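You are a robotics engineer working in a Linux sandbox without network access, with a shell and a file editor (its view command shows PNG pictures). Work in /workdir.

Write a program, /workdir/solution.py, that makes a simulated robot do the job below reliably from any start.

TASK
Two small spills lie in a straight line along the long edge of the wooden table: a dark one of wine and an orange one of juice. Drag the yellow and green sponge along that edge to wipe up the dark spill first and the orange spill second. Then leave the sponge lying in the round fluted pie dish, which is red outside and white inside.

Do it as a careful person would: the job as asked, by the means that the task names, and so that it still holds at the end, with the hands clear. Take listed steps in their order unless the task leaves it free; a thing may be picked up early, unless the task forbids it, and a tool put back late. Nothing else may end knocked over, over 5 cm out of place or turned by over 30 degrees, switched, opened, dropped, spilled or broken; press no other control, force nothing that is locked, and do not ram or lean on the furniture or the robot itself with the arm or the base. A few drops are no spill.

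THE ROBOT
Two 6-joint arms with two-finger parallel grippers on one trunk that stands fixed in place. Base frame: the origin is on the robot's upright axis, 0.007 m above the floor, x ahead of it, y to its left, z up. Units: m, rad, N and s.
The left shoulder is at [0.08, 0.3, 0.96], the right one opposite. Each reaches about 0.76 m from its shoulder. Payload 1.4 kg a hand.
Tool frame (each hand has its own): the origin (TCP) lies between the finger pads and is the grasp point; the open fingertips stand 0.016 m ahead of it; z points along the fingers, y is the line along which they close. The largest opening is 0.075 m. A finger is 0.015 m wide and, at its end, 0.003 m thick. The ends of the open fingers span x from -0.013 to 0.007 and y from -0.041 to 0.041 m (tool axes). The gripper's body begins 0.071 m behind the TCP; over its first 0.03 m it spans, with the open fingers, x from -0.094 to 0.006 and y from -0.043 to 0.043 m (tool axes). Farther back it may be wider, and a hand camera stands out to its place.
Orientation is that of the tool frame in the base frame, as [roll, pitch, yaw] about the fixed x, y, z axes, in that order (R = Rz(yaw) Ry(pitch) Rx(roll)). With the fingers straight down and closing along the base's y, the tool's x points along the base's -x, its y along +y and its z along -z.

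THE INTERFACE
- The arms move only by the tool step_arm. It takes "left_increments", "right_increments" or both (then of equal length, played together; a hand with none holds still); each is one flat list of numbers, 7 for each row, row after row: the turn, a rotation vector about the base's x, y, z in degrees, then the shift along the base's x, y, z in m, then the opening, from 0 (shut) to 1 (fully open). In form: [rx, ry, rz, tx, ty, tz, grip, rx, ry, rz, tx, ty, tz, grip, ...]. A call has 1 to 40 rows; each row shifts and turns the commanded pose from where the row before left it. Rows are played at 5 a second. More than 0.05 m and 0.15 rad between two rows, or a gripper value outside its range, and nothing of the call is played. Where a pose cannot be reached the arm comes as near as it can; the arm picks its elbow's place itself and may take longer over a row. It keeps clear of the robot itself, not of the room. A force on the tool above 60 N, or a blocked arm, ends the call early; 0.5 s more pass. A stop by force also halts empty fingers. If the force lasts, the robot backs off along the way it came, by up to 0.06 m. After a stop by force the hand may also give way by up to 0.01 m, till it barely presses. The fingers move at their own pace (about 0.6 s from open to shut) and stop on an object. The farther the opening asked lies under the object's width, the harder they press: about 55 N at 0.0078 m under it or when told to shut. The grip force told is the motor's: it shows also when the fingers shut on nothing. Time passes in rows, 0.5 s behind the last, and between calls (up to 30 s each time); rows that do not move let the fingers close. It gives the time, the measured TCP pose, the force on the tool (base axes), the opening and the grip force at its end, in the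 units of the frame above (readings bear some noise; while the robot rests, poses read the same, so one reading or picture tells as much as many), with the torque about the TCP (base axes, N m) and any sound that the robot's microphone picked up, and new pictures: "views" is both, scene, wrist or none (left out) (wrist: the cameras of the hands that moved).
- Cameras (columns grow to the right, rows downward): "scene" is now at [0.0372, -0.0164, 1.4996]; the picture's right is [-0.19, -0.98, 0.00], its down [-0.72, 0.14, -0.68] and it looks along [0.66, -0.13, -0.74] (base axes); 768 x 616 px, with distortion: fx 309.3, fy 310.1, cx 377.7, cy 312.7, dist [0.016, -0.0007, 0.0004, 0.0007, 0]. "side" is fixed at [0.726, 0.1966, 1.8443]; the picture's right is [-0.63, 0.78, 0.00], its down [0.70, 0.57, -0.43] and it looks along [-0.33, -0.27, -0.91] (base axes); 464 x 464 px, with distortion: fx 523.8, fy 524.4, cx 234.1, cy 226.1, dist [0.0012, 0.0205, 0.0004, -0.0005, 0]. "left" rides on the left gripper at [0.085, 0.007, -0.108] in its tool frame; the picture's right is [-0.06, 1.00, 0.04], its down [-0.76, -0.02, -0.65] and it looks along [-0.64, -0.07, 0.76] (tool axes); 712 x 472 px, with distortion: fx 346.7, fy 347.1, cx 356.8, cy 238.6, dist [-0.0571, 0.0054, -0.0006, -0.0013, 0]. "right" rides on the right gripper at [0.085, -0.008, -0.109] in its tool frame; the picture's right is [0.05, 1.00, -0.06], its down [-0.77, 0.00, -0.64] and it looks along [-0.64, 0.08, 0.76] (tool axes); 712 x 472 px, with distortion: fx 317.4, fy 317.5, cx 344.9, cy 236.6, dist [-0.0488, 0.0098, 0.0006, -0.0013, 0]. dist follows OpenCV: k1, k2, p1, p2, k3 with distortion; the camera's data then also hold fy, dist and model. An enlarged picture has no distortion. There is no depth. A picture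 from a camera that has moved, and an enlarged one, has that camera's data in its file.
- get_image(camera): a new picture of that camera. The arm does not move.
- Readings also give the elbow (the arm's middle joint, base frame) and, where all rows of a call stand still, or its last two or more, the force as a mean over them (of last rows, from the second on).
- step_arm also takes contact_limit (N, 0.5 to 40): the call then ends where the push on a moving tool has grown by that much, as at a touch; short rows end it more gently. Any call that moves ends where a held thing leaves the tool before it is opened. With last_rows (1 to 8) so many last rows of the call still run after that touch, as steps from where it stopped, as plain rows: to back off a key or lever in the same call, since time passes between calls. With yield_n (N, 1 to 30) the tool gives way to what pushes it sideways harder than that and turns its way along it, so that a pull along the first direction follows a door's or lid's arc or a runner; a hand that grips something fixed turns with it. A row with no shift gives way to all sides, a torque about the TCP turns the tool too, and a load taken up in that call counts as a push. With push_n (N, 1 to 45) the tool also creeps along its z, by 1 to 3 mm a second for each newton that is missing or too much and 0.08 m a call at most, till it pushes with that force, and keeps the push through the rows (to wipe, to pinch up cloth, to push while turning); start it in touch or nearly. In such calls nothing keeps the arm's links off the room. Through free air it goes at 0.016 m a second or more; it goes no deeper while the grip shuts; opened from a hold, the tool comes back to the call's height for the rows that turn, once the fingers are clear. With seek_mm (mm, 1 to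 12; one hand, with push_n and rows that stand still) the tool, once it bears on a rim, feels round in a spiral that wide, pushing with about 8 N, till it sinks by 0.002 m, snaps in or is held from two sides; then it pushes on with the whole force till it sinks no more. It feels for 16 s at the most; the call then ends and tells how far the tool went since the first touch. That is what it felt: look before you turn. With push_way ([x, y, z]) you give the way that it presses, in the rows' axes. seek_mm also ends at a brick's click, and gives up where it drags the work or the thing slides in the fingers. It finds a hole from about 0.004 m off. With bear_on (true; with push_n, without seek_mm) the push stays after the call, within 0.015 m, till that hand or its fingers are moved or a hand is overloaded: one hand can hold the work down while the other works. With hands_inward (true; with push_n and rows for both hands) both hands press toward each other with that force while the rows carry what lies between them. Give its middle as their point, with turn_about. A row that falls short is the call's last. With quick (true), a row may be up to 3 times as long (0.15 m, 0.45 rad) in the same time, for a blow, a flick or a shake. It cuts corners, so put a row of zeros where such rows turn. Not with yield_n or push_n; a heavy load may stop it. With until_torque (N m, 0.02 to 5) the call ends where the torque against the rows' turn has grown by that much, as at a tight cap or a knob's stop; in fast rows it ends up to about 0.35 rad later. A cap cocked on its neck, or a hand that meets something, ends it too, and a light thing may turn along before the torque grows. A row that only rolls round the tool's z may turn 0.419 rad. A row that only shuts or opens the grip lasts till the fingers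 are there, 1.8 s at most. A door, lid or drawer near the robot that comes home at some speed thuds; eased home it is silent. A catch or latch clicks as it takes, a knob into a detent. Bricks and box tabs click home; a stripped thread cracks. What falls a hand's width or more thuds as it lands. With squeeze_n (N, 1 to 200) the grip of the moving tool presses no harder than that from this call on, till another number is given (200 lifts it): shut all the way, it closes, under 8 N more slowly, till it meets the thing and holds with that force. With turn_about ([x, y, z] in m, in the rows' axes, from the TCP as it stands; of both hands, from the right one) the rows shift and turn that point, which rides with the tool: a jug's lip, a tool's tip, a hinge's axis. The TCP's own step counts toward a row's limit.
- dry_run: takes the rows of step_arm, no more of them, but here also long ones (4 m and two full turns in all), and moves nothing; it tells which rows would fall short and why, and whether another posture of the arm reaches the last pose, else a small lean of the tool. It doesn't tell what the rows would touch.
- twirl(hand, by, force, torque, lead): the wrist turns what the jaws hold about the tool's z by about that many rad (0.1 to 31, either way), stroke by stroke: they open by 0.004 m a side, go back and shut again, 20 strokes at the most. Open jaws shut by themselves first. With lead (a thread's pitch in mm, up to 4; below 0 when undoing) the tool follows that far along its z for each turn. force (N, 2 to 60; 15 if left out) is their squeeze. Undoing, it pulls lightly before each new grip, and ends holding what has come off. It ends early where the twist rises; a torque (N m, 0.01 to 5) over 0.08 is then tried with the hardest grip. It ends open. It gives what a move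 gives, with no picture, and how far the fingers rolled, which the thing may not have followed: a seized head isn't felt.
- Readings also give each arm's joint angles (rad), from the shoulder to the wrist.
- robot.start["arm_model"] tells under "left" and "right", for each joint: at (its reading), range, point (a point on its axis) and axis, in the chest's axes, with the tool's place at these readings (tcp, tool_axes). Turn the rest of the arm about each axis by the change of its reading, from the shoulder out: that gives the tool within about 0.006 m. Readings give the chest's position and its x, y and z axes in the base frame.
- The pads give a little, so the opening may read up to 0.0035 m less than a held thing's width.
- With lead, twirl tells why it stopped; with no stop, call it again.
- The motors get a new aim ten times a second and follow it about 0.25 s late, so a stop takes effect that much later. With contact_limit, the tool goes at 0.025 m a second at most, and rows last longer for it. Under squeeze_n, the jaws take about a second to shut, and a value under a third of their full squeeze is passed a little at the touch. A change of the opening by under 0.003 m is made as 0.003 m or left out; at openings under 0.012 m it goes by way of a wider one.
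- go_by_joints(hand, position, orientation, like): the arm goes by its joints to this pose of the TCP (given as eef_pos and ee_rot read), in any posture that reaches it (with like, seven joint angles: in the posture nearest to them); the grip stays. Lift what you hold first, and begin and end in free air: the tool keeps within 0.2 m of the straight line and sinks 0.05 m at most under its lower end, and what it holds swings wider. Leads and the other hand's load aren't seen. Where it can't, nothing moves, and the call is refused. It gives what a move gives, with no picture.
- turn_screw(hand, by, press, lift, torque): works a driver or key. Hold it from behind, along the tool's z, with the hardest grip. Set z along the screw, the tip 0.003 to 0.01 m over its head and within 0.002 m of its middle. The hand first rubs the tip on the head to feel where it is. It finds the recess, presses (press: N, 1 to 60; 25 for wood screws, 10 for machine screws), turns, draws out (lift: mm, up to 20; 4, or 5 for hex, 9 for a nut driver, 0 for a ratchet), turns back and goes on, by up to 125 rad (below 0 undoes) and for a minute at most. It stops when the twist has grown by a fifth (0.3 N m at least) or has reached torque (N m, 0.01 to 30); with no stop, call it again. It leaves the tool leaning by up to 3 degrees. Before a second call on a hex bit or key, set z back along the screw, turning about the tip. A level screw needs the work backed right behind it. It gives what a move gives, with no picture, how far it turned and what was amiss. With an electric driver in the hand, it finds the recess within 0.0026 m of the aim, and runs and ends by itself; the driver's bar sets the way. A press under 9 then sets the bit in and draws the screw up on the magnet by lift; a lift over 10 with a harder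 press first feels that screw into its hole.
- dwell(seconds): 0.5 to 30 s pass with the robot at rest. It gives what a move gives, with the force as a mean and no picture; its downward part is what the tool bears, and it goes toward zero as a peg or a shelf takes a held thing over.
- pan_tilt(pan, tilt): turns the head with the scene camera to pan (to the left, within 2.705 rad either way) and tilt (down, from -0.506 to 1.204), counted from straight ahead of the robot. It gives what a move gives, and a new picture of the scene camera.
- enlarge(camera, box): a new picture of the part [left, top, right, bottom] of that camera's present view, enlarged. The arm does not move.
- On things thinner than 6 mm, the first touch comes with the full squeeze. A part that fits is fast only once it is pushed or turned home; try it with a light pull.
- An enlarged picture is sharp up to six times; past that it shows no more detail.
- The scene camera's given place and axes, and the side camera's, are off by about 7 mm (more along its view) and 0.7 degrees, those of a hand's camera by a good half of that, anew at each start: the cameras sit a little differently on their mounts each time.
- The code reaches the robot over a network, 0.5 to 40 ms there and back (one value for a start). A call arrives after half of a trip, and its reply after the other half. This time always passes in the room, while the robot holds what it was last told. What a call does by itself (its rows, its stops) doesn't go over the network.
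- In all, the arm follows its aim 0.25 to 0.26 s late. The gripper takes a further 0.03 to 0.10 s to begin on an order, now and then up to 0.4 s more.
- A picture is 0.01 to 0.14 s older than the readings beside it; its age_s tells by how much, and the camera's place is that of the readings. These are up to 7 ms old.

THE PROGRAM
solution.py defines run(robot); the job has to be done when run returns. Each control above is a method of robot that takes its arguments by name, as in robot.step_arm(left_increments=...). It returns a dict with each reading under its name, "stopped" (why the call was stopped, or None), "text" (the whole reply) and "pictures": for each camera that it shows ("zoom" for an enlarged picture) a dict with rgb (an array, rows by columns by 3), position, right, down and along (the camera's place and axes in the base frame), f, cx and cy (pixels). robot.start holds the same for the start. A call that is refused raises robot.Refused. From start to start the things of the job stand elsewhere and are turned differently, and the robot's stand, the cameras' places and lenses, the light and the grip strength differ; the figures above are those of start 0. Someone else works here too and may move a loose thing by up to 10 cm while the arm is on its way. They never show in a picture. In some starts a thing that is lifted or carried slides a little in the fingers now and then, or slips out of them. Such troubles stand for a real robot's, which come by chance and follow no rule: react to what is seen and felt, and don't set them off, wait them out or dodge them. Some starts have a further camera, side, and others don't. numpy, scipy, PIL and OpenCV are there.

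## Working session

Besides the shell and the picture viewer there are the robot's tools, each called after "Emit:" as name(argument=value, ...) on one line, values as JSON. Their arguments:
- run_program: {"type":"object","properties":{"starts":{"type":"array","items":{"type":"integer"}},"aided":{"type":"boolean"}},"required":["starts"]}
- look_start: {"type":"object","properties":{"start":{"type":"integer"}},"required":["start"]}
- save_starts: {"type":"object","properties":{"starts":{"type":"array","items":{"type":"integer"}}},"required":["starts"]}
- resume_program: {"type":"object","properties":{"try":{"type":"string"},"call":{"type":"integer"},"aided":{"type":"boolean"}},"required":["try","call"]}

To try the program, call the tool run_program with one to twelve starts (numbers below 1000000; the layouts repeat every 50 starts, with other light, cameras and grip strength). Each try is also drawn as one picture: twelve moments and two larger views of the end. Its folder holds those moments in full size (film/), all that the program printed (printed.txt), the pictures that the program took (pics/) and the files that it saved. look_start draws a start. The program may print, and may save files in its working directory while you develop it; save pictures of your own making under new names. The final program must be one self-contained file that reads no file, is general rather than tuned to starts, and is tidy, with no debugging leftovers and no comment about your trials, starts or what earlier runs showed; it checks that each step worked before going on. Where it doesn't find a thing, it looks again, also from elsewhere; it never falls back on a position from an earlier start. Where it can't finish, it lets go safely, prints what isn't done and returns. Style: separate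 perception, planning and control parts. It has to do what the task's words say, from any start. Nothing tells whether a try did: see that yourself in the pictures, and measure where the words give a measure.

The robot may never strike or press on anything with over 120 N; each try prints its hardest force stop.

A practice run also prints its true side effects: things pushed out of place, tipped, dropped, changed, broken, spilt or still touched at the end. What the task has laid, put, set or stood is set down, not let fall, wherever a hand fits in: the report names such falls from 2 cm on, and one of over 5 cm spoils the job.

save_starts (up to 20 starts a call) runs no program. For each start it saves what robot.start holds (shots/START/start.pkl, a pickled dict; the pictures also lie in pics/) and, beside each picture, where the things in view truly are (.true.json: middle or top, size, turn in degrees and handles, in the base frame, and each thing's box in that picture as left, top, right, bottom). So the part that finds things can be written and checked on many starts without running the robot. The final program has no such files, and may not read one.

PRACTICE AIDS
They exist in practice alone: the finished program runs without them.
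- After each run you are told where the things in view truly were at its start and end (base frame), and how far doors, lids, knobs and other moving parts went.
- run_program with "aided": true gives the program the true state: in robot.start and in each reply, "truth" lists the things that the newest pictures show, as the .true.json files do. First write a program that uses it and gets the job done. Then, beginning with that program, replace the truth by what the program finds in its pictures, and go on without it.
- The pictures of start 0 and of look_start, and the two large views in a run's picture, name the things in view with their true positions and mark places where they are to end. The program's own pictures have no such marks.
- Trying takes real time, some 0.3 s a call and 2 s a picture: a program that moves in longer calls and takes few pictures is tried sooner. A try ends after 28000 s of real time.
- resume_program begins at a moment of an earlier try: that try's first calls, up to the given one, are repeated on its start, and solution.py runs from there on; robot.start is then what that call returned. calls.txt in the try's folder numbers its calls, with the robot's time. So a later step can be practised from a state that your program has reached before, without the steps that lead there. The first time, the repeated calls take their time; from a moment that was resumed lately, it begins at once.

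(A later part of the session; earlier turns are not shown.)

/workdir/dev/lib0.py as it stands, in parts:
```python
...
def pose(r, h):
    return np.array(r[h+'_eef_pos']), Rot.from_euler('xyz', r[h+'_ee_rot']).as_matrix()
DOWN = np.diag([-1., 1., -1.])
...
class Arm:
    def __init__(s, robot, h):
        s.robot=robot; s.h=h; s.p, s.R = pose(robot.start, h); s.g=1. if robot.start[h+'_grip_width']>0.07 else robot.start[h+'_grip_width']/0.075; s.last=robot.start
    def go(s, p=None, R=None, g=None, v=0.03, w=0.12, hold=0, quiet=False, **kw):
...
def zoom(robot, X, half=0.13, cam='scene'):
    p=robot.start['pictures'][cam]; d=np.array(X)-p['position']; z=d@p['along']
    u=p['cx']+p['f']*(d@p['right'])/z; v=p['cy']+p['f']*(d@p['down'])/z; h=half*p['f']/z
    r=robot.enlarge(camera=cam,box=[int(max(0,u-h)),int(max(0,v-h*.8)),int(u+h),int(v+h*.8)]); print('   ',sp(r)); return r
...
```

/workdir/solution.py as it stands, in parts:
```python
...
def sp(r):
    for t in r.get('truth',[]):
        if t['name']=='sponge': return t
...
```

View /workdir/m.png

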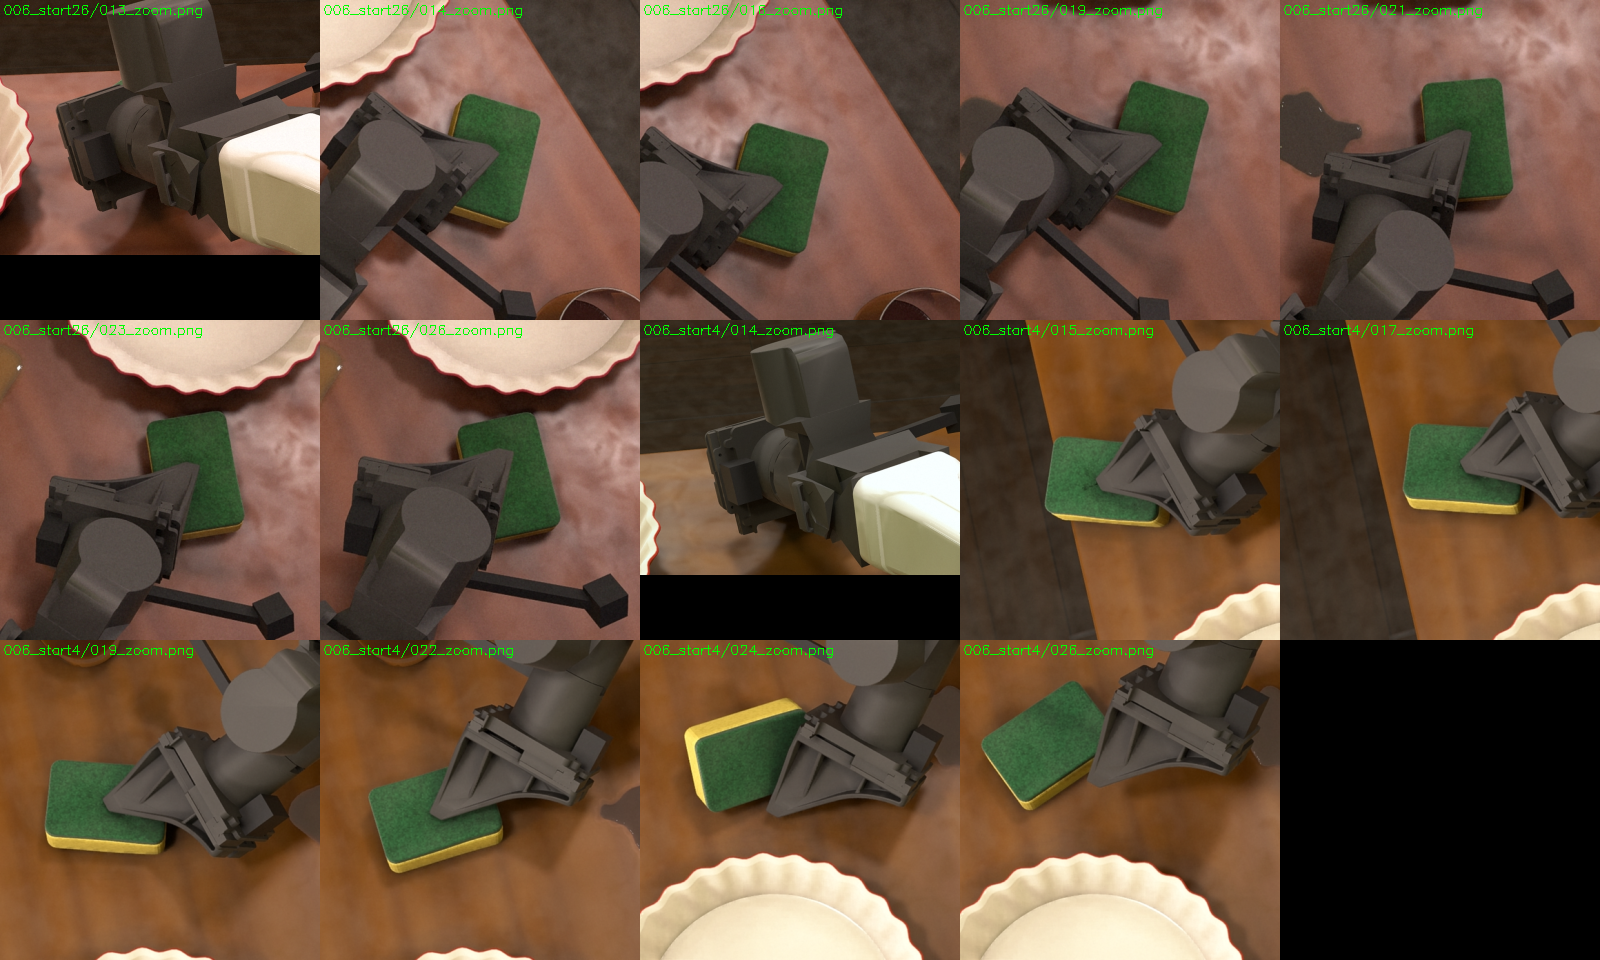

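```bash
mkdir -p /workdir/src; cd /workdir; cat > src/a_model.py <<'EOF'
"""Wipe up the wine spill, then the juice spill, and leave the sponge in the pie dish.

Parts: models (things, arm, camera), perception, planning, control, and the job itself.
"""
from dataclasses import dataclass, field, replace
from itertools import product

import cv2
import numpy as np
from scipy import ndimage, optimize
from scipy.spatial.transform import Rotation

# ======================================================================================
# Models
# ======================================================================================

UP = np.array([0.0, 0.0, 1.0])
WORKTOP_HEIGHT = 0.90                      # first guess only; a hand camera measures it
SPONGE = np.array([0.090, 0.060, 0.031])   # length, width, height
SCOURER = 0.008                            # thickness of the green layer
DISH_HEIGHT, DISH_FLOOR, DISH_WALL = 0.046, 0.008, 0.028
GLASS_RADIUS, GLASS_HEIGHT, WINE_LEVEL = 0.040, 0.105, 0.022

HANDS = ("left", "right")
SIDE = {"left": 1.0, "right": -1.0}
ARM_BASE = {hand: np.array([0.06, 0.3 * SIDE[hand], 0.96]) for hand in HANDS}
SHOULDER, UPPER_ARM, FOREARM, WRIST_LINK, ELBOW_CRANK = 0.02, 0.264, 0.2522, 0.074, 0.24
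WRIST_IN_TOOL = np.array([-0.0442, 0.0, -0.1662])
# Joints: swing, shoulder, elbow, wrist pitch, wrist yaw, roll.
JOINT_LOW = np.array([-1.45, -0.90, 0.24, -1.536, -1.536, -2.059])
JOINT_HIGH = np.array([1.45, 2.059, 2.75, 1.536, 1.536, 2.059])
FULL_OPENING = 0.075


def heading(angle):
    """Level unit vectors that point along the given angles."""
    angle = np.asarray(angle, float)
    return np.stack([np.cos(angle), np.sin(angle), np.zeros_like(angle)], -1)


def turn(axis, angle):
    """Rotation matrices about a coordinate axis, one for each angle."""
    angle = np.asarray(angle, float)
    i, j = {"x": (1, 2), "y": (2, 0), "z": (0, 1)}[axis]
    matrix = np.tile(np.eye(3), angle.shape + (1, 1))
    matrix[..., i, i] = matrix[..., j, j] = np.cos(angle)
    matrix[..., j, i] = np.sin(angle)
    matrix[..., i, j] = -np.sin(angle)
    return matrix


def wrap(angle, period=2 * np.pi):
    return (angle + period / 2) % period - period / 2


def length(vectors):
    return np.linalg.norm(vectors, axis=-1)


def tool_axes(azimuth, lean, roll=0.0):
    """Fingers down, leaning towards the azimuth, then rolled about their own length."""
    return turn("z", azimuth) @ turn("y", np.pi - np.asarray(lean)) @ turn("z", roll)


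def arm_chain(hand, joints):
    """Shoulder, elbow, wrist pitch joint, wrist centre, TCP, and the tool's axes."""
    swing, shoulder, elbow, pitch, yaw, roll = np.moveaxis(joints, -1, 0)
    out = heading(swing)
    points = [ARM_BASE[hand] + SHOULDER * out]
    slope = shoulder + elbow + pitch
    for size, angle in ((UPPER_ARM, shoulder), (FOREARM, shoulder + elbow - ELBOW_CRANK), (WRIST_LINK, slope)):
        points.append(points[-1] + size * (np.sin(angle)[..., None] * out + np.cos(angle)[..., None] * UP))
    axes = turn("z", swing) @ turn("y", slope) @ turn("x", -yaw) @ turn("z", roll)
    return (*points, points[-1] - axes @ WRIST_IN_TOOL, axes)


def tool_pose(hand, joints):
    return arm_chain(hand, joints)[-2:]


def solve_joints(hand, position, axes):
    """Joint angles for tool poses, and the reach (m) that each pose leaves to spare."""
    wrist = position + axes @ WRIST_IN_TOOL - ARM_BASE[hand]
    swing = np.arctan2(wrist[..., 1], wrist[..., 0])
    local = turn("z", -swing) @ axes
    slope = np.arctan2(local[..., 0, 2], local[..., 2, 2]) % (2 * np.pi)
    yaw = np.arcsin(np.clip(local[..., 1, 2], -1, 1))
    local = turn("y", -slope) @ local
    roll = np.arctan2(-local[..., 0, 1], local[..., 0, 0])
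    out = length(wrist[..., :2]) - SHOULDER - WRIST_LINK * np.sin(slope)
    rise = wrist[..., 2] - WRIST_LINK * np.cos(slope)
    span = np.hypot(out, rise)
    bend = np.arccos(np.clip((span ** 2 - UPPER_ARM ** 2 - FOREARM ** 2) / (2 * UPPER_ARM * FOREARM), -1, 1))
    shoulder = np.arctan2(out, rise) - np.arctan2(FOREARM * np.sin(bend), UPPER_ARM + FOREARM * np.cos(bend))
    elbow = bend + ELBOW_CRANK
    joints = np.stack([swing, shoulder, elbow, slope - shoulder - elbow, yaw, roll], -1)
    play = np.minimum(joints - JOINT_LOW, JOINT_HIGH - joints)
    play[..., 2] = JOINT_HIGH[2] - elbow
    return joints, np.minimum(UPPER_ARM + FOREARM - span, 0.15 * play.min(-1))


def hand_spheres(opening):
    """Spheres (x, y, z, radius in the tool frame) that outline fingers, body and camera."""
    spheres = [(-0.044, 0, -0.115, 0.032), (-0.044, 0, -0.145, 0.032), (-0.078, 0, -0.105, 0.02),
               (0.093, 0, -0.120, 0.019)]
    spheres += [(x, 0, -0.121, 0.008) for x in (0.0, 0.03, 0.06)]
    for side in (-1, 1):
        spheres += [(x, side * 0.032, -0.084, 0.014) for x in (-0.004, -0.044, -0.083)]
        finger = ((0.005, 0.014, 0.002), (-0.008, 0.014, 0.002), (0.003, -0.012, 0.005), (-0.028, -0.012, 0.005),
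                  (0.0, -0.036, 0.009), (-0.05, -0.036, 0.009), (-0.004, -0.062, 0.013),
                  (-0.044, -0.062, 0.013), (-0.082, -0.066, 0.013))
        spheres += [(x, side * (opening / 2 + radius), z, radius) for x, z, radius in finger]
    return np.array(spheres)


def arm_spheres(hand, joints, tool_spheres):
    """Centres (..., n, 3) and radii (n) of the tool's spheres, the wrist and the forearm."""
    _, elbow, pitch, wrist, position, axes = arm_chain(hand, joints)
    motor = np.cross(wrist - pitch, heading(joints[..., 0] + np.pi / 2)) / WRIST_LINK
    links = [wrist, wrist + 0.055 * motor, (wrist + pitch) / 2]
    links += [pitch + share * (elbow - pitch) for share in (0, 0.2, 0.4, 0.6)]
    tool = position[..., None, :] + tool_spheres[:, :3] @ np.swapaxes(axes, -1, -2)
    return np.concatenate([tool, np.stack(links, -2)], -2), np.r_[tool_spheres[:, 3], [0.04] * len(links)]


class Camera:
    """A picture, with the pinhole and lens model that it was taken with."""

    def __init__(self, picture):
        self.rgb = np.ascontiguousarray(picture["rgb"], np.uint8)
        self.position = np.array(picture["position"], float)
        axes = np.array([picture["right"], picture["down"], picture["along"]], float).T
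        self.axes = Rotation.from_matrix(axes).as_matrix()
        self.focal = np.array([picture["f"], picture.get("fy", picture["f"])], float)
        self.middle = np.array([picture["cx"], picture["cy"]], float)
        self.lens = np.array(picture.get("dist", np.zeros(5)), float)
        self.size = np.array(self.rgb.shape[1::-1])

    def project(self, points):
        local = (points - self.position) @ self.axes
        depth = np.maximum(local[..., 2], 0.3 * length(local[..., :2]) + 1e-6)
        x, y = local[..., 0] / depth, local[..., 1] / depth
        k1, k2, p1, p2, k3 = self.lens
        r2 = x * x + y * y
        gain = 1 + r2 * (k1 + r2 * (k2 + r2 * k3))
        bent = np.stack([x * gain + 2 * p1 * x * y + p2 * (r2 + 2 * x * x),
                         y * gain + 2 * p2 * x * y + p1 * (r2 + 2 * y * y)], -1)
        return bent * self.focal + self.middle

    def rays(self, pixels):
        bent = (np.asarray(pixels, float).reshape(-1, 1, 2) - self.middle) / self.focal
        straight = cv2.undistortPoints(bent, np.eye(3), self.lens).reshape(-1, 2)
        return np.c_[straight, np.ones(len(straight))] @ self.axes.T

    def on_level(self, pixels, height):
        """Where the pixels' rays meet a level plane."""
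        rays = self.rays(pixels)
        return self.position + rays * ((height - self.position[2]) / np.minimum(rays[:, 2:], -1e-3))


def at_height(points, height):
    points = np.asarray(points, float)[..., :2]
    return np.concatenate([points, np.broadcast_to(height, points.shape[:-1])[..., None]], -1)


@dataclass
class Table:
    centre: np.ndarray
    yaw: float           # of the long edges
    half: np.ndarray     # half length, half width

    def to_local(self, points):
        return (points[..., :2] - self.centre) @ turn("z", self.yaw)[:2, :2]

    def to_base(self, local):
        return self.centre + local @ turn("z", self.yaw)[:2, :2].T

    def inside(self, points):
        """How far the points lie inside the top's outline."""
        return (self.half - np.abs(self.to_local(points))).min(-1)

    def corners(self):
        return self.to_base(self.half * np.array([[1, 1], [-1, 1], [-1, -1], [1, -1]]))
EOF
cat > src/b_perc.py <<'EOF'


# ======================================================================================
# Perception
# ======================================================================================

def robot_mask(camera, postures):
    """The pixels that the arms may cover."""
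    mask = np.zeros(camera.rgb.shape[:2], np.uint8)
    for hand, (joints, tool_spheres) in postures.items():
        centres, radii = arm_spheres(hand, joints, tool_spheres)
        shoulder, elbow, pitch = arm_chain(hand, joints)[:3]
        upper = np.r_[np.linspace(shoulder, elbow, 6), [0.8 * elbow + 0.2 * pitch]]
        for centre, radius in zip(np.r_[centres, upper], np.r_[radii, [0.05] * len(upper)]):
            across = np.linalg.svd([centre - camera.position])[2][1:]
            ring = centre + (radius + 0.018) * heading(np.arange(16) * np.pi / 8)[:, :2] @ across
            cv2.fillConvexPoly(mask, camera.project(ring).round().astype(np.int32), 1)
    return mask


class TopView:
    """A picture redrawn from straight above, on a level rectangle."""

    def __init__(self, camera, hidden, area, height, step):
        self.area, self.step = area, step
        along, across = (np.arange(-half, half, step) for half in area.half)
        self.points = area.to_base(np.stack(np.meshgrid(along, across), -1))
        pixels = camera.project(at_height(self.points, height)).astype(np.float32)
        self.rgb = cv2.remap(camera.rgb, pixels, None, cv2.INTER_LINEAR)
        self.seen = cv2.remap(1 - hidden, pixels, None, cv2.INTER_NEAREST) > 0


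def hsv(rgb, blur=1.0):
    """Hue in degrees (-60 to 300), saturation and value (0 to 1)."""
    smooth = cv2.GaussianBlur(rgb.astype(np.float32) / 255, (0, 0), blur)
    hue, saturation, value = cv2.split(cv2.cvtColor(smooth, cv2.COLOR_RGB2HSV))
    return (hue + 60) % 360 - 60, saturation, value


def morph(mask, operation, radius):
    size = 2 * max(1, round(radius)) + 1
    kernel = cv2.getStructuringElement(cv2.MORPH_ELLIPSE, (size, size))
    return cv2.morphologyEx(mask.astype(np.uint8), operation, kernel) > 0


def blobs(mask, least):
    """The connected parts of a mask with at least so many pixels, largest first."""
    _, labels, stats, _ = cv2.connectedComponentsWithStats(mask.astype(np.uint8))
    areas = stats[1:, cv2.CC_STAT_AREA]
    return [labels == i + 1 for i in np.argsort(-areas) if areas[i] >= least]


def outline(mask):
    """Pixels (column, row) round the largest part of a mask."""
    contours = cv2.findContours(mask.astype(np.uint8), cv2.RETR_EXTERNAL, cv2.CHAIN_APPROX_NONE)[0]
    return max(contours, key=len)[:, 0]


def bounding_rectangle(points):
    """Centre, yaw of the long side, and (length, width) of the smallest rectangle round points."""
    centre, size, angle = cv2.minAreaRect((1000 * points[:, :2]).astype(np.float32))
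    yaw = np.radians(angle + (90 if size[0] < size[1] else 0))
    return np.array(centre) / 1000, yaw % np.pi, np.sort(size)[::-1] / 1000


def find_table(camera, hidden, height):
    """The wooden top: the largest smooth brown patch, with each side moved onto its edge."""
    step = 0.004
    view = TopView(camera, hidden, Table(np.array([0.6, 0.0]), 0.0, np.array([0.5, 0.9])), height, step)
    hue, saturation, value = hsv(view.rgb)
    shade = np.log(value + 0.02)
    slope = np.hypot(*np.gradient(shade))
    wood = view.seen & (hue > 0) & (hue < 42) & (saturation > 0.35) & (slope < 0.07)
    if wood.sum() < 0.08 / step ** 2:
        return None
    wood &= value > 0.55 * np.sort(value[wood])[-round(0.08 / step ** 2)]
    patches = blobs(morph(wood, cv2.MORPH_OPEN, 3), 0.08 / step ** 2)
    if not patches:
        return None
    centre, yaw, size = bounding_rectangle(view.points[patches[0]])
    return Table(centre, yaw, size / 2 + 1.5 * step)
EOF
cat > dev/common.py <<'EOF'
import glob,pickle,json,sys
src=''.join(open(f).read() for f in sorted(glob.glob('/workdir/src/*.py')))
open('/tmp/sol.py','w').write(src); sys.path.insert(0,'/tmp')
from sol import *
import sol
def pose(r,h): return np.array(r[h+'_eef_pos']), Rotation.from_euler('xyz', r[h+'_ee_rot']).as_matrix()
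def postures(r): return {h:(solve_joints(h,*pose(r,h))[0],hand_spheres(r[h+'_grip_width'])) for h in HANDS}
def mont(ims,cols,w=None,name='/workdir/m.png'):
    if w: ims=[cv2.resize(i,(w,int(i.shape[0]*w/i.shape[1])),interpolation=cv2.INTER_AREA) for i in ims]
    H=max(i.shape[0] for i in ims); W=max(i.shape[1] for i in ims)
    ims=[np.pad(i,((0,H-i.shape[0]),(0,W-i.shape[1]),(0,0))) for i in ims]
    while len(ims)%cols: ims.append(np.zeros_like(ims[0]))
    cv2.imwrite(name,np.vstack([np.hstack(ims[r:r+cols]) for r in range(0,len(ims),cols)])[:,:,::-1])
def label(im,t,s=0.6):
    im=np.ascontiguousarray(im); cv2.putText(im,str(t),(3,int(28*s)),0,s,(0,255,0),1 if s<0.8 else 2); return im
def sps(s):
    c=np.array(s['corners']);e=[c[1]-c[0]+c[2]-c[3],c[2]-c[1]+c[3]-c[0]];L=[np.linalg.norm(x[:2]) for x in e];k=int(np.argmax(L))
    return np.array(s['centre']), np.arctan2(e[k][1],e[k][0])%np.pi
EOF
cat > dev/t3.py <<'EOF'
from common import *
ims=[]
for i in range(40):
    s=pickle.load(open(f'shots/{i}/start.pkl','rb'))
    t=json.load(open(f'shots/{i}/pics/000_scene.true.json'))['things']; z=t[1]['foot_top_z'][0]
    for h in HANDS:
        p,R=pose(s,h); p2,R2=tool_pose(h,solve_joints(h,p,R)[0]); assert np.allclose(p,p2) and np.allclose(R,R2)
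    c=Camera(s['pictures']['scene']); m=robot_mask(c,postures(s)); T=find_table(c,m,z)
    print(i,T.centre.round(3),round(np.degrees(T.yaw),1),(2*T.half).round(3),end=' | ' if i%2==0 else '\n')
    im=c.rgb.copy(); cv2.drawContours(im,cv2.findContours(m,1,1)[0],-1,(0,255,255),1)
    cv2.polylines(im,[c.project(at_height(T.corners(),z)).round().astype(np.int32)],True,(0,255,0),2); ims.append(label(im[130:550],i,1))
mont(ims[:20],4,400)
r=pickle.load(open('runs/003_start0/d.pkl','rb')); p,R=pose(r,'right'); print(solve_joints('right',p,R), tool_pose('right',solve_joints('right',p,R)[0])[0]-p)
EOF
python3 dev/t3.py
```

```text
0 [0.576 0.026] 85.7 [0.791 0.424] | 1 [0.566 0.165] 95.7 [0.834 0.449]
2 [0.581 0.041] 92.0 [0.55  0.427] | 3 [ 0.534 -0.06 ] 88.7 [0.496 0.42 ]
4 [0.546 0.065] 94.1 [0.782 0.417] | 5 [0.545 0.03 ] 86.7 [0.81  0.439]
6 [ 0.514 -0.124] 88.6 [0.811 0.451] | 7 [0.659 0.082] 92.9 [0.805 0.431]
8 [0.697 0.042] 84.1 [0.743 0.421] | 9 [0.557 0.155] 97.3 [0.795 0.432]
10 [0.61  0.002] 96.0 [0.491 0.437] | 11 [0.577 0.013] 90.8 [0.791 0.42 ]
12 [ 0.524 -0.114] 91.2 [0.81  0.449] | 13 [0.598 0.147] 83.4 [0.808 0.429]
14 [ 0.559 -0.019] 93.7 [0.516 0.434] | 15 [0.553 0.134] 92.8 [0.805 0.43 ]
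16 [0.621 0.117] 89.0 [0.799 0.427] | 17 [0.589 0.015] 93.0 [0.616 0.434]
18 [0.708 0.077] 89.4 [0.798 0.432] | 19 [ 0.578 -0.016] 94.2 [0.809 0.441]
20 [0.588 0.012] 90.0 [0.796 0.428] | 21 [0.519 0.313] 94.6 [0.56  0.345]
22 [0.504 0.202] 92.1 [0.693 0.356] | 23 [0.553 0.108] 83.4 [0.801 0.43 ]
24 [ 0.529 -0.14 ] 92.5 [0.817 0.453] | 25 [0.55  0.072] 94.6 [0.789 0.424]
26 [0.603 0.089] 88.2 [0.833 0.442] | 27 [0.561 0.059] 84.2 [0.798 0.431]
28 [0.554 0.077] 88.2 [0.804 0.43 ] | 29 [0.589 0.079] 88.1 [0.807 0.43 ]
30 [ 0.553 -0.006] 95.4 [0.793 0.465] | 31 [0.488 0.159] 95.7 [0.644 0.517]
32 [0.565 0.065] 88.9 [0.8   0.432] | 33 [0.548 0.154] 93.7 [0.827 0.439]
34 [0.619 0.142] 92.2 [0.814 0.436] | 35 [0.555 0.028] 85.5 [0.805 0.432]
36 [0.559 0.13 ] 94.2 [0.806 0.431] | 37 [0.562 0.145] 96.0 [0.803 0.434]
38 [ 0.553 -0.091] 86.2 [0.791 0.428] | 39 [0.534 0.164] 94.4 [0.801 0.427]
(array([ 0.41104932,  0.11047687,  2.06049448, -0.60685595,  1.15582139,
        0.79490663]), np.float64(0.057026790870327276)) [-5.55111512e-17 -9.19403442e-17  0.00000000e+00]
```

View /workdir/m.png

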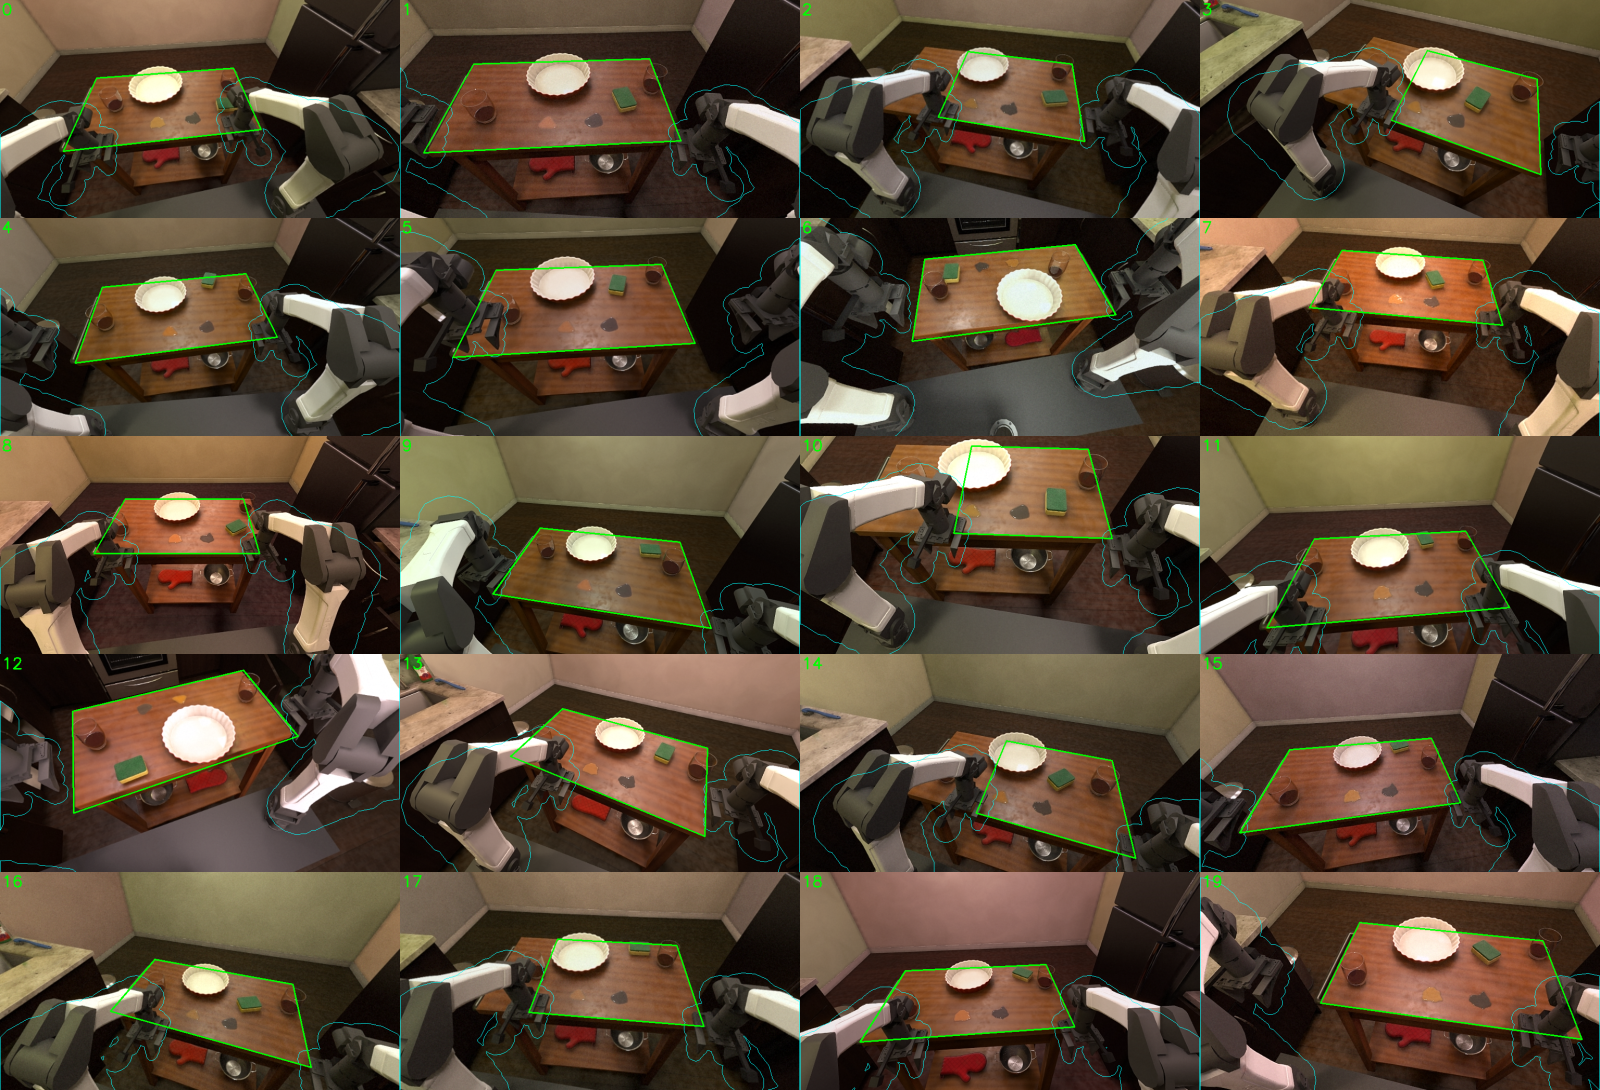

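```bash
cd /workdir; cat src/*.py > solution.py; cat >> solution.py <<'EOF'
import pickle
def pose(r,h): return np.array(r[h+'_eef_pos']), Rotation.from_euler('xyz', r[h+'_ee_rot']).as_matrix()
def postures(r): return {h:(solve_joints(h,*pose(r,h))[0],hand_spheres(r[h+'_grip_width'])) for h in HANDS}
def run(robot):
    rows={}
    for h in HANDS:
        p,R=pose(robot.start,h); a=np.radians(55)*SIDE[h]
        p1=at_height(p,1.03); p2=at_height(ARM_BASE[h]+0.25*heading(a),1.06); R2=tool_axes(a,np.radians(20))
        rv=np.degrees(Rotation.from_matrix(R2@R.T).as_rotvec())
        rows[h+'_increments']=[float(x) for x in ([0,0,0,*((p1-p)/5),1]*5+[*(rv/10),*((p2-p1)/10),1]*10)]
    r=robot.step_arm(**rows,views='scene'); out={'scene':r,'start_truth':robot.start['truth']}
    c=Camera(r['pictures']['scene']); t=robot.start['truth']
    dish=[x for x in t if x['name']=='pie dish'][0]['centre']; gl=np.array([x['centre'] for x in t if x['name']=='wine glass']); sp=[x for x in t if x['name']=='sponge'][0]['centre']
    sgn=1 if dish[1]>sp[1] else -1
    T=find_table(c,robot_mask(c,postures(r)),0.9)
    if T is None or abs(T.half[0]-0.4)>0.03 or abs(T.half[1]-0.217)>0.02: T=Table(np.array([dish[0]-0.1*sgn,dish[1]-0.05*sgn]),np.pi/2,np.array([0.44,0.25])); out['guess']=True
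    def zoom(P):
        px=c.project(P); lo=np.maximum(px.min(0),0); hi=np.minimum(px.max(0),c.size); return robot.enlarge(camera='scene',box=[int(x) for x in (*lo,*hi)])
    out['table']=zoom(np.r_[at_height(T.corners(),0.89),at_height(T.corners(),0.96)])
    S=Table(T.centre+np.array([-0.115*sgn,0]),T.yaw,np.array([0.2,0.1]))
    out['spills']=zoom(at_height(S.corners(),0.9))
    pickle.dump(out,open('data.pkl','wb'))
EOF
```

```text
(no output)
```

Emit:
run_program(starts=[0,1,2,3,4,5,6,7,8,9,10,11], aided=true)

```text
start 0: the program ran to its end; ended at 4 s after 3 calls; force stops 0; side effects: sponge was laid on the spill, not wiped over it; picture: runs/007_start0/film.png
truly, at the start (base frame, m): sponge middle [0.485, -0.246, 0.909]; pie dish middle [0.677, 0.079, 0.914], turned 1.0 degrees; wine glass middle [0.582, 0.276, 0.945], turned 144.0 degrees; wine glass middle [0.603, -0.287, 0.945], turned 68.0 degrees
truly, at the end (base frame, m): sponge middle [0.485, -0.246, 0.909]; pie dish middle [0.677, 0.079, 0.914], turned 1.0 degrees

start 1: the program ran to its end; ended at 4 s after 3 calls; force stops 0; side effects: sponge was laid on the spill, not wiped over it; picture: runs/007_start1/film.png
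truly, at the start (base frame, m): sponge middle [0.545, -0.092, 0.923]; pie dish middle [0.646, 0.168, 0.931], turned -70.0 degrees; wine glass middle [0.444, 0.395, 0.959], turned 83.0 degrees; wine glass middle [0.617, -0.205, 0.959], turned 110.0 degrees
truly, at the end (base frame, m): sponge middle [0.545, -0.092, 0.923]; pie dish middle [0.646, 0.168, 0.931], turned -70.0 degrees; wine glass middle [0.444, 0.395, 0.959], turned 83.0 degrees

start 2: the program ran to its end; ended at 2 s after 3 calls; force stops 0; side effects: sponge was laid on the spill, not wiped over it; picture: runs/007_start2/film.png
truly, at the start (base frame, m): sponge middle [0.538, -0.132, 0.923]; pie dish middle [0.66, 0.207, 0.929], turned 100.0 degrees; wine glass middle [0.483, 0.502, 0.959], turned 62.0 degrees; wine glass middle [0.69, -0.153, 0.959], turned 94.0 degrees
truly, at the end (base frame, m): sponge middle [0.538, -0.132, 0.923]; pie dish middle [0.66, 0.207, 0.929], turned 100.0 degrees; wine glass middle [0.483, 0.502, 0.959], turned 62.0 degrees; wine glass middle [0.69, -0.153, 0.959], turned 94.0 degrees

start 3: the program ran to its end; ended at 2 s after 3 calls; force stops 0; side effects: sponge was laid on the spill, not wiped over it; picture: runs/007_start3/film.png
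truly, at the start (base frame, m): sponge middle [0.54, -0.079, 0.911]; pie dish middle [0.619, 0.126, 0.919], turned 15.0 degrees; wine glass middle [0.515, 0.329, 0.948], turned 146.0 degrees; wine glass middle [0.633, -0.235, 0.948], turned 87.0 degrees
truly, at the end (base frame, m): sponge middle [0.54, -0.079, 0.911]; pie dish middle [0.619, 0.126, 0.919], turned 15.0 degrees; wine glass middle [0.515, 0.329, 0.948], turned 146.0 degrees; wine glass middle [0.633, -0.235, 0.948], turned 87.0 degrees

start 4: the program ran to its end; ended at 4 s after 3 calls; force stops 0; side effects: sponge was laid on the spill, not wiped over it; picture: runs/007_start4/film.png
truly, at the start (base frame, m): sponge middle [0.732, -0.092, 0.913]; pie dish middle [0.627, 0.155, 0.918], turned -154.0 degrees; wine glass middle [0.478, 0.387, 0.95], turned 97.0 degrees; wine glass middle [0.602, -0.259, 0.95], turned 42.0 degrees
truly, at the end (base frame, m): sponge middle [0.732, -0.092, 0.913]; pie dish middle [0.627, 0.155, 0.918], turned -154.0 degrees; wine glass middle [0.478, 0.387, 0.95], turned 97.0 degrees

start 5: the program ran to its end; ended at 4 s after 3 calls; force stops 0; side effects: sponge was laid on the spill, not wiped over it; picture: runs/007_start5/film.png
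truly, at the start (base frame, m): sponge middle [0.597, -0.134, 0.926]; pie dish middle [0.654, 0.099, 0.932], turned -75.0 degrees; wine glass middle [0.484, 0.294, 0.962], turned 55.0 degrees; wine glass middle [0.619, -0.298, 0.962], turned 126.0 degrees
truly, at the end (base frame, m): sponge middle [0.597, -0.134, 0.926]; pie dish middle [0.654, 0.099, 0.932], turned -75.0 degrees; wine glass middle [0.484, 0.294, 0.962], turned 55.0 degrees

start 6: the program ran to its end; ended at 4 s after 3 calls; force stops 0; side effects: sponge was laid on the spill, not wiped over it; picture: runs/007_start6/film.png
truly, at the start (base frame, m): sponge middle [0.609, 0.137, 0.922]; pie dish middle [0.413, -0.187, 0.928], turned 77.0 degrees; wine glass middle [0.5, 0.186, 0.958], turned -72.0 degrees; wine glass middle [0.532, -0.351, 0.958], turned -100.0 degrees
truly, at the end (base frame, m): sponge middle [0.609, 0.137, 0.922]; pie dish middle [0.413, -0.187, 0.928], turned 77.0 degrees; wine glass middle [0.532, -0.351, 0.958], turned -100.0 degrees

start 7: the program ran to its end; ended at 2 s after 3 calls; force stops 0; side effects: sponge was laid on the spill, not wiped over it; picture: runs/007_start7/film.png
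truly, at the start (base frame, m): sponge middle [0.678, -0.058, 0.926]; pie dish middle [0.76, 0.123, 0.931], turned -8.0 degrees; wine glass middle [0.547, 0.352, 0.962], turned 111.0 degrees; wine glass middle [0.713, -0.248, 0.962], turned 101.0 degrees
truly, at the end (base frame, m): sponge middle [0.678, -0.058, 0.926]; pie dish middle [0.76, 0.123, 0.931], turned -8.0 degrees; wine glass middle [0.547, 0.352, 0.962], turned 111.0 degrees; wine glass middle [0.713, -0.248, 0.962], turned 101.0 degrees

start 8: the program ran to its end; ended at 2 s after 3 calls; force stops 0; side effects: sponge was laid on the spill, not wiped over it; picture: runs/007_start8/film.png
truly, at the start (base frame, m): sponge middle [0.608, -0.243, 0.913]; pie dish middle [0.796, 0.057, 0.919], turned -1.0 degrees; wine glass middle [0.653, 0.34, 0.949], turned 41.0 degrees; wine glass middle [0.755, -0.336, 0.949], turned 93.0 degrees
truly, at the end (base frame, m): sponge middle [0.608, -0.243, 0.913]; pie dish middle [0.796, 0.057, 0.919], turned -1.0 degrees; wine glass middle [0.653, 0.34, 0.949], turned 41.0 degrees; wine glass middle [0.755, -0.336, 0.949], turned 93.0 degrees

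start 9: the program ran to its end; ended at 4 s after 3 calls; force stops 0; side effects: sponge was laid on the spill, not wiped over it; picture: runs/007_start9/film.png
truly, at the start (base frame, m): sponge middle [0.688, -0.048, 0.916]; pie dish middle [0.642, 0.242, 0.923], turned 82.0 degrees; wine glass middle [0.54, 0.438, 0.952], turned 137.0 degrees; wine glass middle [0.597, -0.138, 0.952], turned 143.0 degrees
truly, at the end (base frame, m): sponge middle [0.688, -0.048, 0.916]; pie dish middle [0.642, 0.242, 0.923], turned 82.0 degrees; wine glass middle [0.54, 0.438, 0.952], turned 137.0 degrees

start 10: the program ran to its end; ended at 4 s after 3 calls; force stops 0; side effects: sponge was laid on the spill, not wiped over it; picture: runs/007_start10/film.png
truly, at the start (base frame, m): sponge middle [0.523, -0.086, 0.924]; pie dish middle [0.644, 0.215, 0.93], turned 96.0 degrees; wine glass middle [0.529, 0.399, 0.96], turned 83.0 degrees; wine glass middle [0.637, -0.197, 0.96], turned 86.0 degrees
truly, at the end (base frame, m): sponge middle [0.523, -0.086, 0.924]; pie dish middle [0.644, 0.215, 0.93], turned 96.0 degrees; wine glass middle [0.529, 0.399, 0.96], turned 83.0 degrees

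start 11: the program ran to its end; ended at 4 s after 3 calls; force stops 0; side effects: sponge was laid on the spill, not wiped over it; picture: runs/007_start11/film.png
truly, at the start (base frame, m): sponge middle [0.735, -0.146, 0.922]; pie dish middle [0.675, 0.07, 0.929], turned -3.0 degrees; wine glass middle [0.581, 0.341, 0.958], turned 128.0 degrees; wine glass middle [0.681, -0.334, 0.958], turned 84.0 degrees
truly, at the end (base frame, m): sponge middle [0.735, -0.146, 0.922]; pie dish middle [0.675, 0.07, 0.929], turned -3.0 degrees; wine glass middle [0.581, 0.341, 0.958], turned 128.0 degrees
```

```bash
cd /workdir; python3 -c "
import pickle
for i in range(12):
    d=pickle.load(open(f'runs/007_start{i}/data.pkl','rb')); print(i,d['scene']['stopped'],d.get('guess'))
"; sed -i 's/p1=at_height(p,1.03);/d=(p-ARM_BASE[h])[:2]; p1=at_height(ARM_BASE[h][:2]+d*min(1,0.25\/length(d)),1.02);/' solution.py
```

```text
0 None None
1 None None
2 None True
3 None True
4 None None
5 None None
6 None None
7 None None
8 None True
9 None None
10 None None
11 None None
```

Emit:
run_program(starts=[52,53,57,58,12,13,14,15,16,17,18,19], aided=true)

```text
start 52: the program ran to its end; ended at 4 s after 3 calls; force stops 0; side effects: sponge was laid on the spill, not wiped over it; picture: runs/008_start52/film.png
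truly, at the start (base frame, m): sponge middle [0.538, -0.132, 0.923]; pie dish middle [0.66, 0.207, 0.929], turned 100.0 degrees; wine glass middle [0.483, 0.502, 0.959], turned 62.0 degrees; wine glass middle [0.69, -0.153, 0.959], turned 94.0 degrees
truly, at the end (base frame, m): sponge middle [0.538, -0.132, 0.923]; pie dish middle [0.66, 0.207, 0.929], turned 100.0 degrees; wine glass middle [0.483, 0.502, 0.959], turned 62.0 degrees

start 53: the program ran to its end; ended at 4 s after 3 calls; force stops 0; side effects: sponge was laid on the spill, not wiped over it; picture: runs/008_start53/film.png
truly, at the start (base frame, m): sponge middle [0.54, -0.079, 0.911]; pie dish middle [0.619, 0.126, 0.919], turned 15.0 degrees; wine glass middle [0.515, 0.329, 0.948], turned 146.0 degrees; wine glass middle [0.633, -0.235, 0.948], turned 87.0 degrees
truly, at the end (base frame, m): sponge middle [0.54, -0.079, 0.911]; pie dish middle [0.619, 0.126, 0.919], turned 15.0 degrees; wine glass middle [0.515, 0.329, 0.948], turned 146.0 degrees

start 57: the program ran to its end; ended at 4 s after 3 calls; force stops 0; side effects: sponge was laid on the spill, not wiped over it; picture: runs/008_start57/film.png
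truly, at the start (base frame, m): sponge middle [0.678, -0.058, 0.926]; pie dish middle [0.76, 0.123, 0.931], turned -8.0 degrees; wine glass middle [0.547, 0.352, 0.962], turned 111.0 degrees; wine glass middle [0.713, -0.248, 0.962], turned 101.0 degrees
truly, at the end (base frame, m): sponge middle [0.678, -0.058, 0.926]; pie dish middle [0.76, 0.123, 0.931], turned -8.0 degrees; wine glass middle [0.547, 0.352, 0.962], turned 111.0 degrees

start 58: the program ran to its end; ended at 4 s after 3 calls; force stops 0; side effects: sponge was laid on the spill, not wiped over it; picture: runs/008_start58/film.png
truly, at the start (base frame, m): sponge middle [0.608, -0.243, 0.913]; pie dish middle [0.796, 0.057, 0.919], turned -1.0 degrees; wine glass middle [0.653, 0.34, 0.949], turned 41.0 degrees; wine glass middle [0.755, -0.336, 0.949], turned 93.0 degrees
truly, at the end (base frame, m): sponge middle [0.608, -0.243, 0.913]; pie dish middle [0.796, 0.057, 0.919], turned -1.0 degrees

start 12: the program ran to its end; ended at 4 s after 3 calls; force stops 0; side effects: sponge was laid on the spill, not wiped over it; picture: runs/008_start12/film.png
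truly, at the start (base frame, m): sponge middle [0.359, 0.1, 0.921]; pie dish middle [0.421, -0.162, 0.927], turned -12.0 degrees; wine glass middle [0.517, 0.204, 0.957], turned -53.0 degrees; wine glass middle [0.561, -0.434, 0.957], turned -96.0 degrees
truly, at the end (base frame, m): sponge middle [0.359, 0.1, 0.921]; pie dish middle [0.421, -0.162, 0.927], turned -12.0 degrees; wine glass middle [0.561, -0.434, 0.957], turned -96.0 degrees

start 13: the program ran to its end; ended at 4 s after 3 calls; force stops 0; side effects: sponge was laid on the spill, not wiped over it; picture: runs/008_start13/film.png
truly, at the start (base frame, m): sponge middle [0.656, -0.087, 0.907]; pie dish middle [0.701, 0.132, 0.915], turned -173.0 degrees; wine glass middle [0.581, -0.215, 0.943], turned 119.0 degrees; wine glass middle [0.54, 0.456, 0.943], turned 93.0 degrees
truly, at the end (base frame, m): sponge middle [0.656, -0.087, 0.907]; pie dish middle [0.701, 0.132, 0.915], turned -173.0 degrees; wine glass middle [0.54, 0.456, 0.943], turned 93.0 degrees

start 14: the program ran to its end; ended at 4 s after 3 calls; force stops 0; side effects: sponge was laid on the spill, not wiped over it; picture: runs/008_start14/film.png
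truly, at the start (base frame, m): sponge middle [0.585, -0.057, 0.908]; pie dish middle [0.665, 0.153, 0.916], turned 106.0 degrees; wine glass middle [0.441, 0.394, 0.944], turned 71.0 degrees; wine glass middle [0.594, -0.204, 0.944], turned 66.0 degrees
truly, at the end (base frame, m): sponge middle [0.585, -0.057, 0.908]; pie dish middle [0.665, 0.153, 0.916], turned 106.0 degrees; wine glass middle [0.441, 0.394, 0.944], turned 71.0 degrees

start 15: the program ran to its end; ended at 4 s after 3 calls; force stops 0; side effects: sponge was laid on the spill, not wiped over it; picture: runs/008_start15/film.png
truly, at the start (base frame, m): sponge middle [0.727, -0.054, 0.926]; pie dish middle [0.671, 0.163, 0.933], turned -171.0 degrees; wine glass middle [0.435, 0.407, 0.962], turned 115.0 degrees; wine glass middle [0.585, -0.191, 0.962], turned 45.0 degrees
truly, at the end (base frame, m): sponge middle [0.727, -0.054, 0.926]; pie dish middle [0.671, 0.163, 0.933], turned -171.0 degrees; wine glass middle [0.435, 0.407, 0.962], turned 115.0 degrees

start 16: the program ran to its end; ended at 4 s after 3 calls; force stops 0; side effects: sponge was laid on the spill, not wiped over it; picture: runs/008_start16/film.png
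truly, at the start (base frame, m): sponge middle [0.61, -0.056, 0.912]; pie dish middle [0.706, 0.171, 0.918], turned -28.0 degrees; wine glass middle [0.576, 0.382, 0.948], turned 65.0 degrees; wine glass middle [0.639, -0.225, 0.948], turned 84.0 degrees
truly, at the end (base frame, m): sponge middle [0.61, -0.056, 0.912]; pie dish middle [0.706, 0.171, 0.918], turned -28.0 degrees; wine glass middle [0.576, 0.382, 0.948], turned 65.0 degrees

start 17: the program ran to its end; ended at 4 s after 3 calls; force stops 0; side effects: sponge was laid on the spill, not wiped over it; picture: runs/008_start17/film.png
truly, at the start (base frame, m): sponge middle [0.748, -0.079, 0.911]; pie dish middle [0.666, 0.19, 0.917], turned 164.0 degrees; wine glass middle [0.535, 0.352, 0.948], turned 64.0 degrees; wine glass middle [0.675, -0.191, 0.948], turned 75.0 degrees
truly, at the end (base frame, m): sponge middle [0.748, -0.079, 0.911]; pie dish middle [0.666, 0.19, 0.917], turned 164.0 degrees; wine glass middle [0.535, 0.352, 0.948], turned 64.0 degrees

start 18: the program ran to its end; ended at 4 s after 3 calls; force stops 0; side effects: sponge was laid on the spill, not wiped over it; picture: runs/008_start18/film.png
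truly, at the start (base frame, m): sponge middle [0.824, -0.159, 0.92]; pie dish middle [0.815, 0.118, 0.928], turned 83.0 degrees; wine glass middle [0.612, 0.353, 0.956], turned 141.0 degrees; wine glass middle [0.738, -0.257, 0.956], turned 136.0 degrees
truly, at the end (base frame, m): sponge middle [0.824, -0.159, 0.92]; pie dish middle [0.815, 0.118, 0.928], turned 83.0 degrees

start 19: the program ran to its end; ended at 4 s after 3 calls; force stops 0; side effects: sponge was laid on the spill, not wiped over it; picture: runs/008_start19/film.png
truly, at the start (base frame, m): sponge middle [0.673, -0.159, 0.919]; pie dish middle [0.68, 0.078, 0.924], turned -97.0 degrees; wine glass middle [0.444, 0.284, 0.956], turned 141.0 degrees; wine glass middle [0.717, -0.359, 0.956], turned 42.0 degrees
truly, at the end (base frame, m): sponge middle [0.673, -0.159, 0.919]; pie dish middle [0.68, 0.078, 0.924], turned -97.0 degrees; wine glass middle [0.444, 0.284, 0.956], turned 141.0 degrees
```

```bash
cd /workdir; python3 -c "
import pickle
for i in (2,8):
    d=pickle.load(open(f'runs/007_start{i}/data.pkl','rb')); print([l for l in d['scene']['text'].split('\n') if not l.startswith(('left_','right_','chest'))], [k for k in d['scene'] if not k.startswith(('left_','right_'))], d['scene']['left_eef_pos'], d['scene']['right_eef_pos'])
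"
```

```text
['t: 1.6', 'right hand out of reach, approached as far as the arm can: row 5 (row 5: joint 4 at its end (1 is at the shoulder); short by 0.019 m and 0.0 rad)', "left joints allow a turn about the tool's z of: [2.094, -2.094]", "right joints allow a turn about the tool's z of: [2.094, -2.094]", 'head pan, tilt: [0.22, 0.869]'] ['stopped', 'text', 't', 'right hand out of reach, approached as far as the arm can', "left joints allow a turn about the tool's z of", "right joints allow a turn about the tool's z of", 'chest position', 'chest axes', 'head pan, tilt', 'truth', 'pictures'] [0.3052, 0.3002, 1.0309] [0.3954, -0.3002, 1.0105]
['t: 1.6', 'left hand out of reach, approached as far as the arm can: row 5 (row 5: joint 4 at its end (1 is at the shoulder); short by 0.019 m and 0.0 rad)', 'right hand out of reach, approached as far as the arm can: row 5 (row 5: joint 4 at its end (1 is at the shoulder); short by 0.022 m and 0.0 rad)', "left joints allow a turn about the tool's z of: [2.094, -2.094]", "right joints allow a turn about the tool's z of: [2.094, -2.094]", 'head pan, tilt: [-0.105, 0.812]'] ['stopped', 'text', 't', 'left hand out of reach, approached as far as the arm can', 'right hand out of reach, approached as far as the arm can', "left joints allow a turn about the tool's z of", "right joints allow a turn about the tool's z of", 'chest position', 'chest axes', 'head pan, tilt', 'truth', 'pictures'] [0.41, 0.3018, 1.0106] [0.3932, -0.2996, 1.0036]
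```

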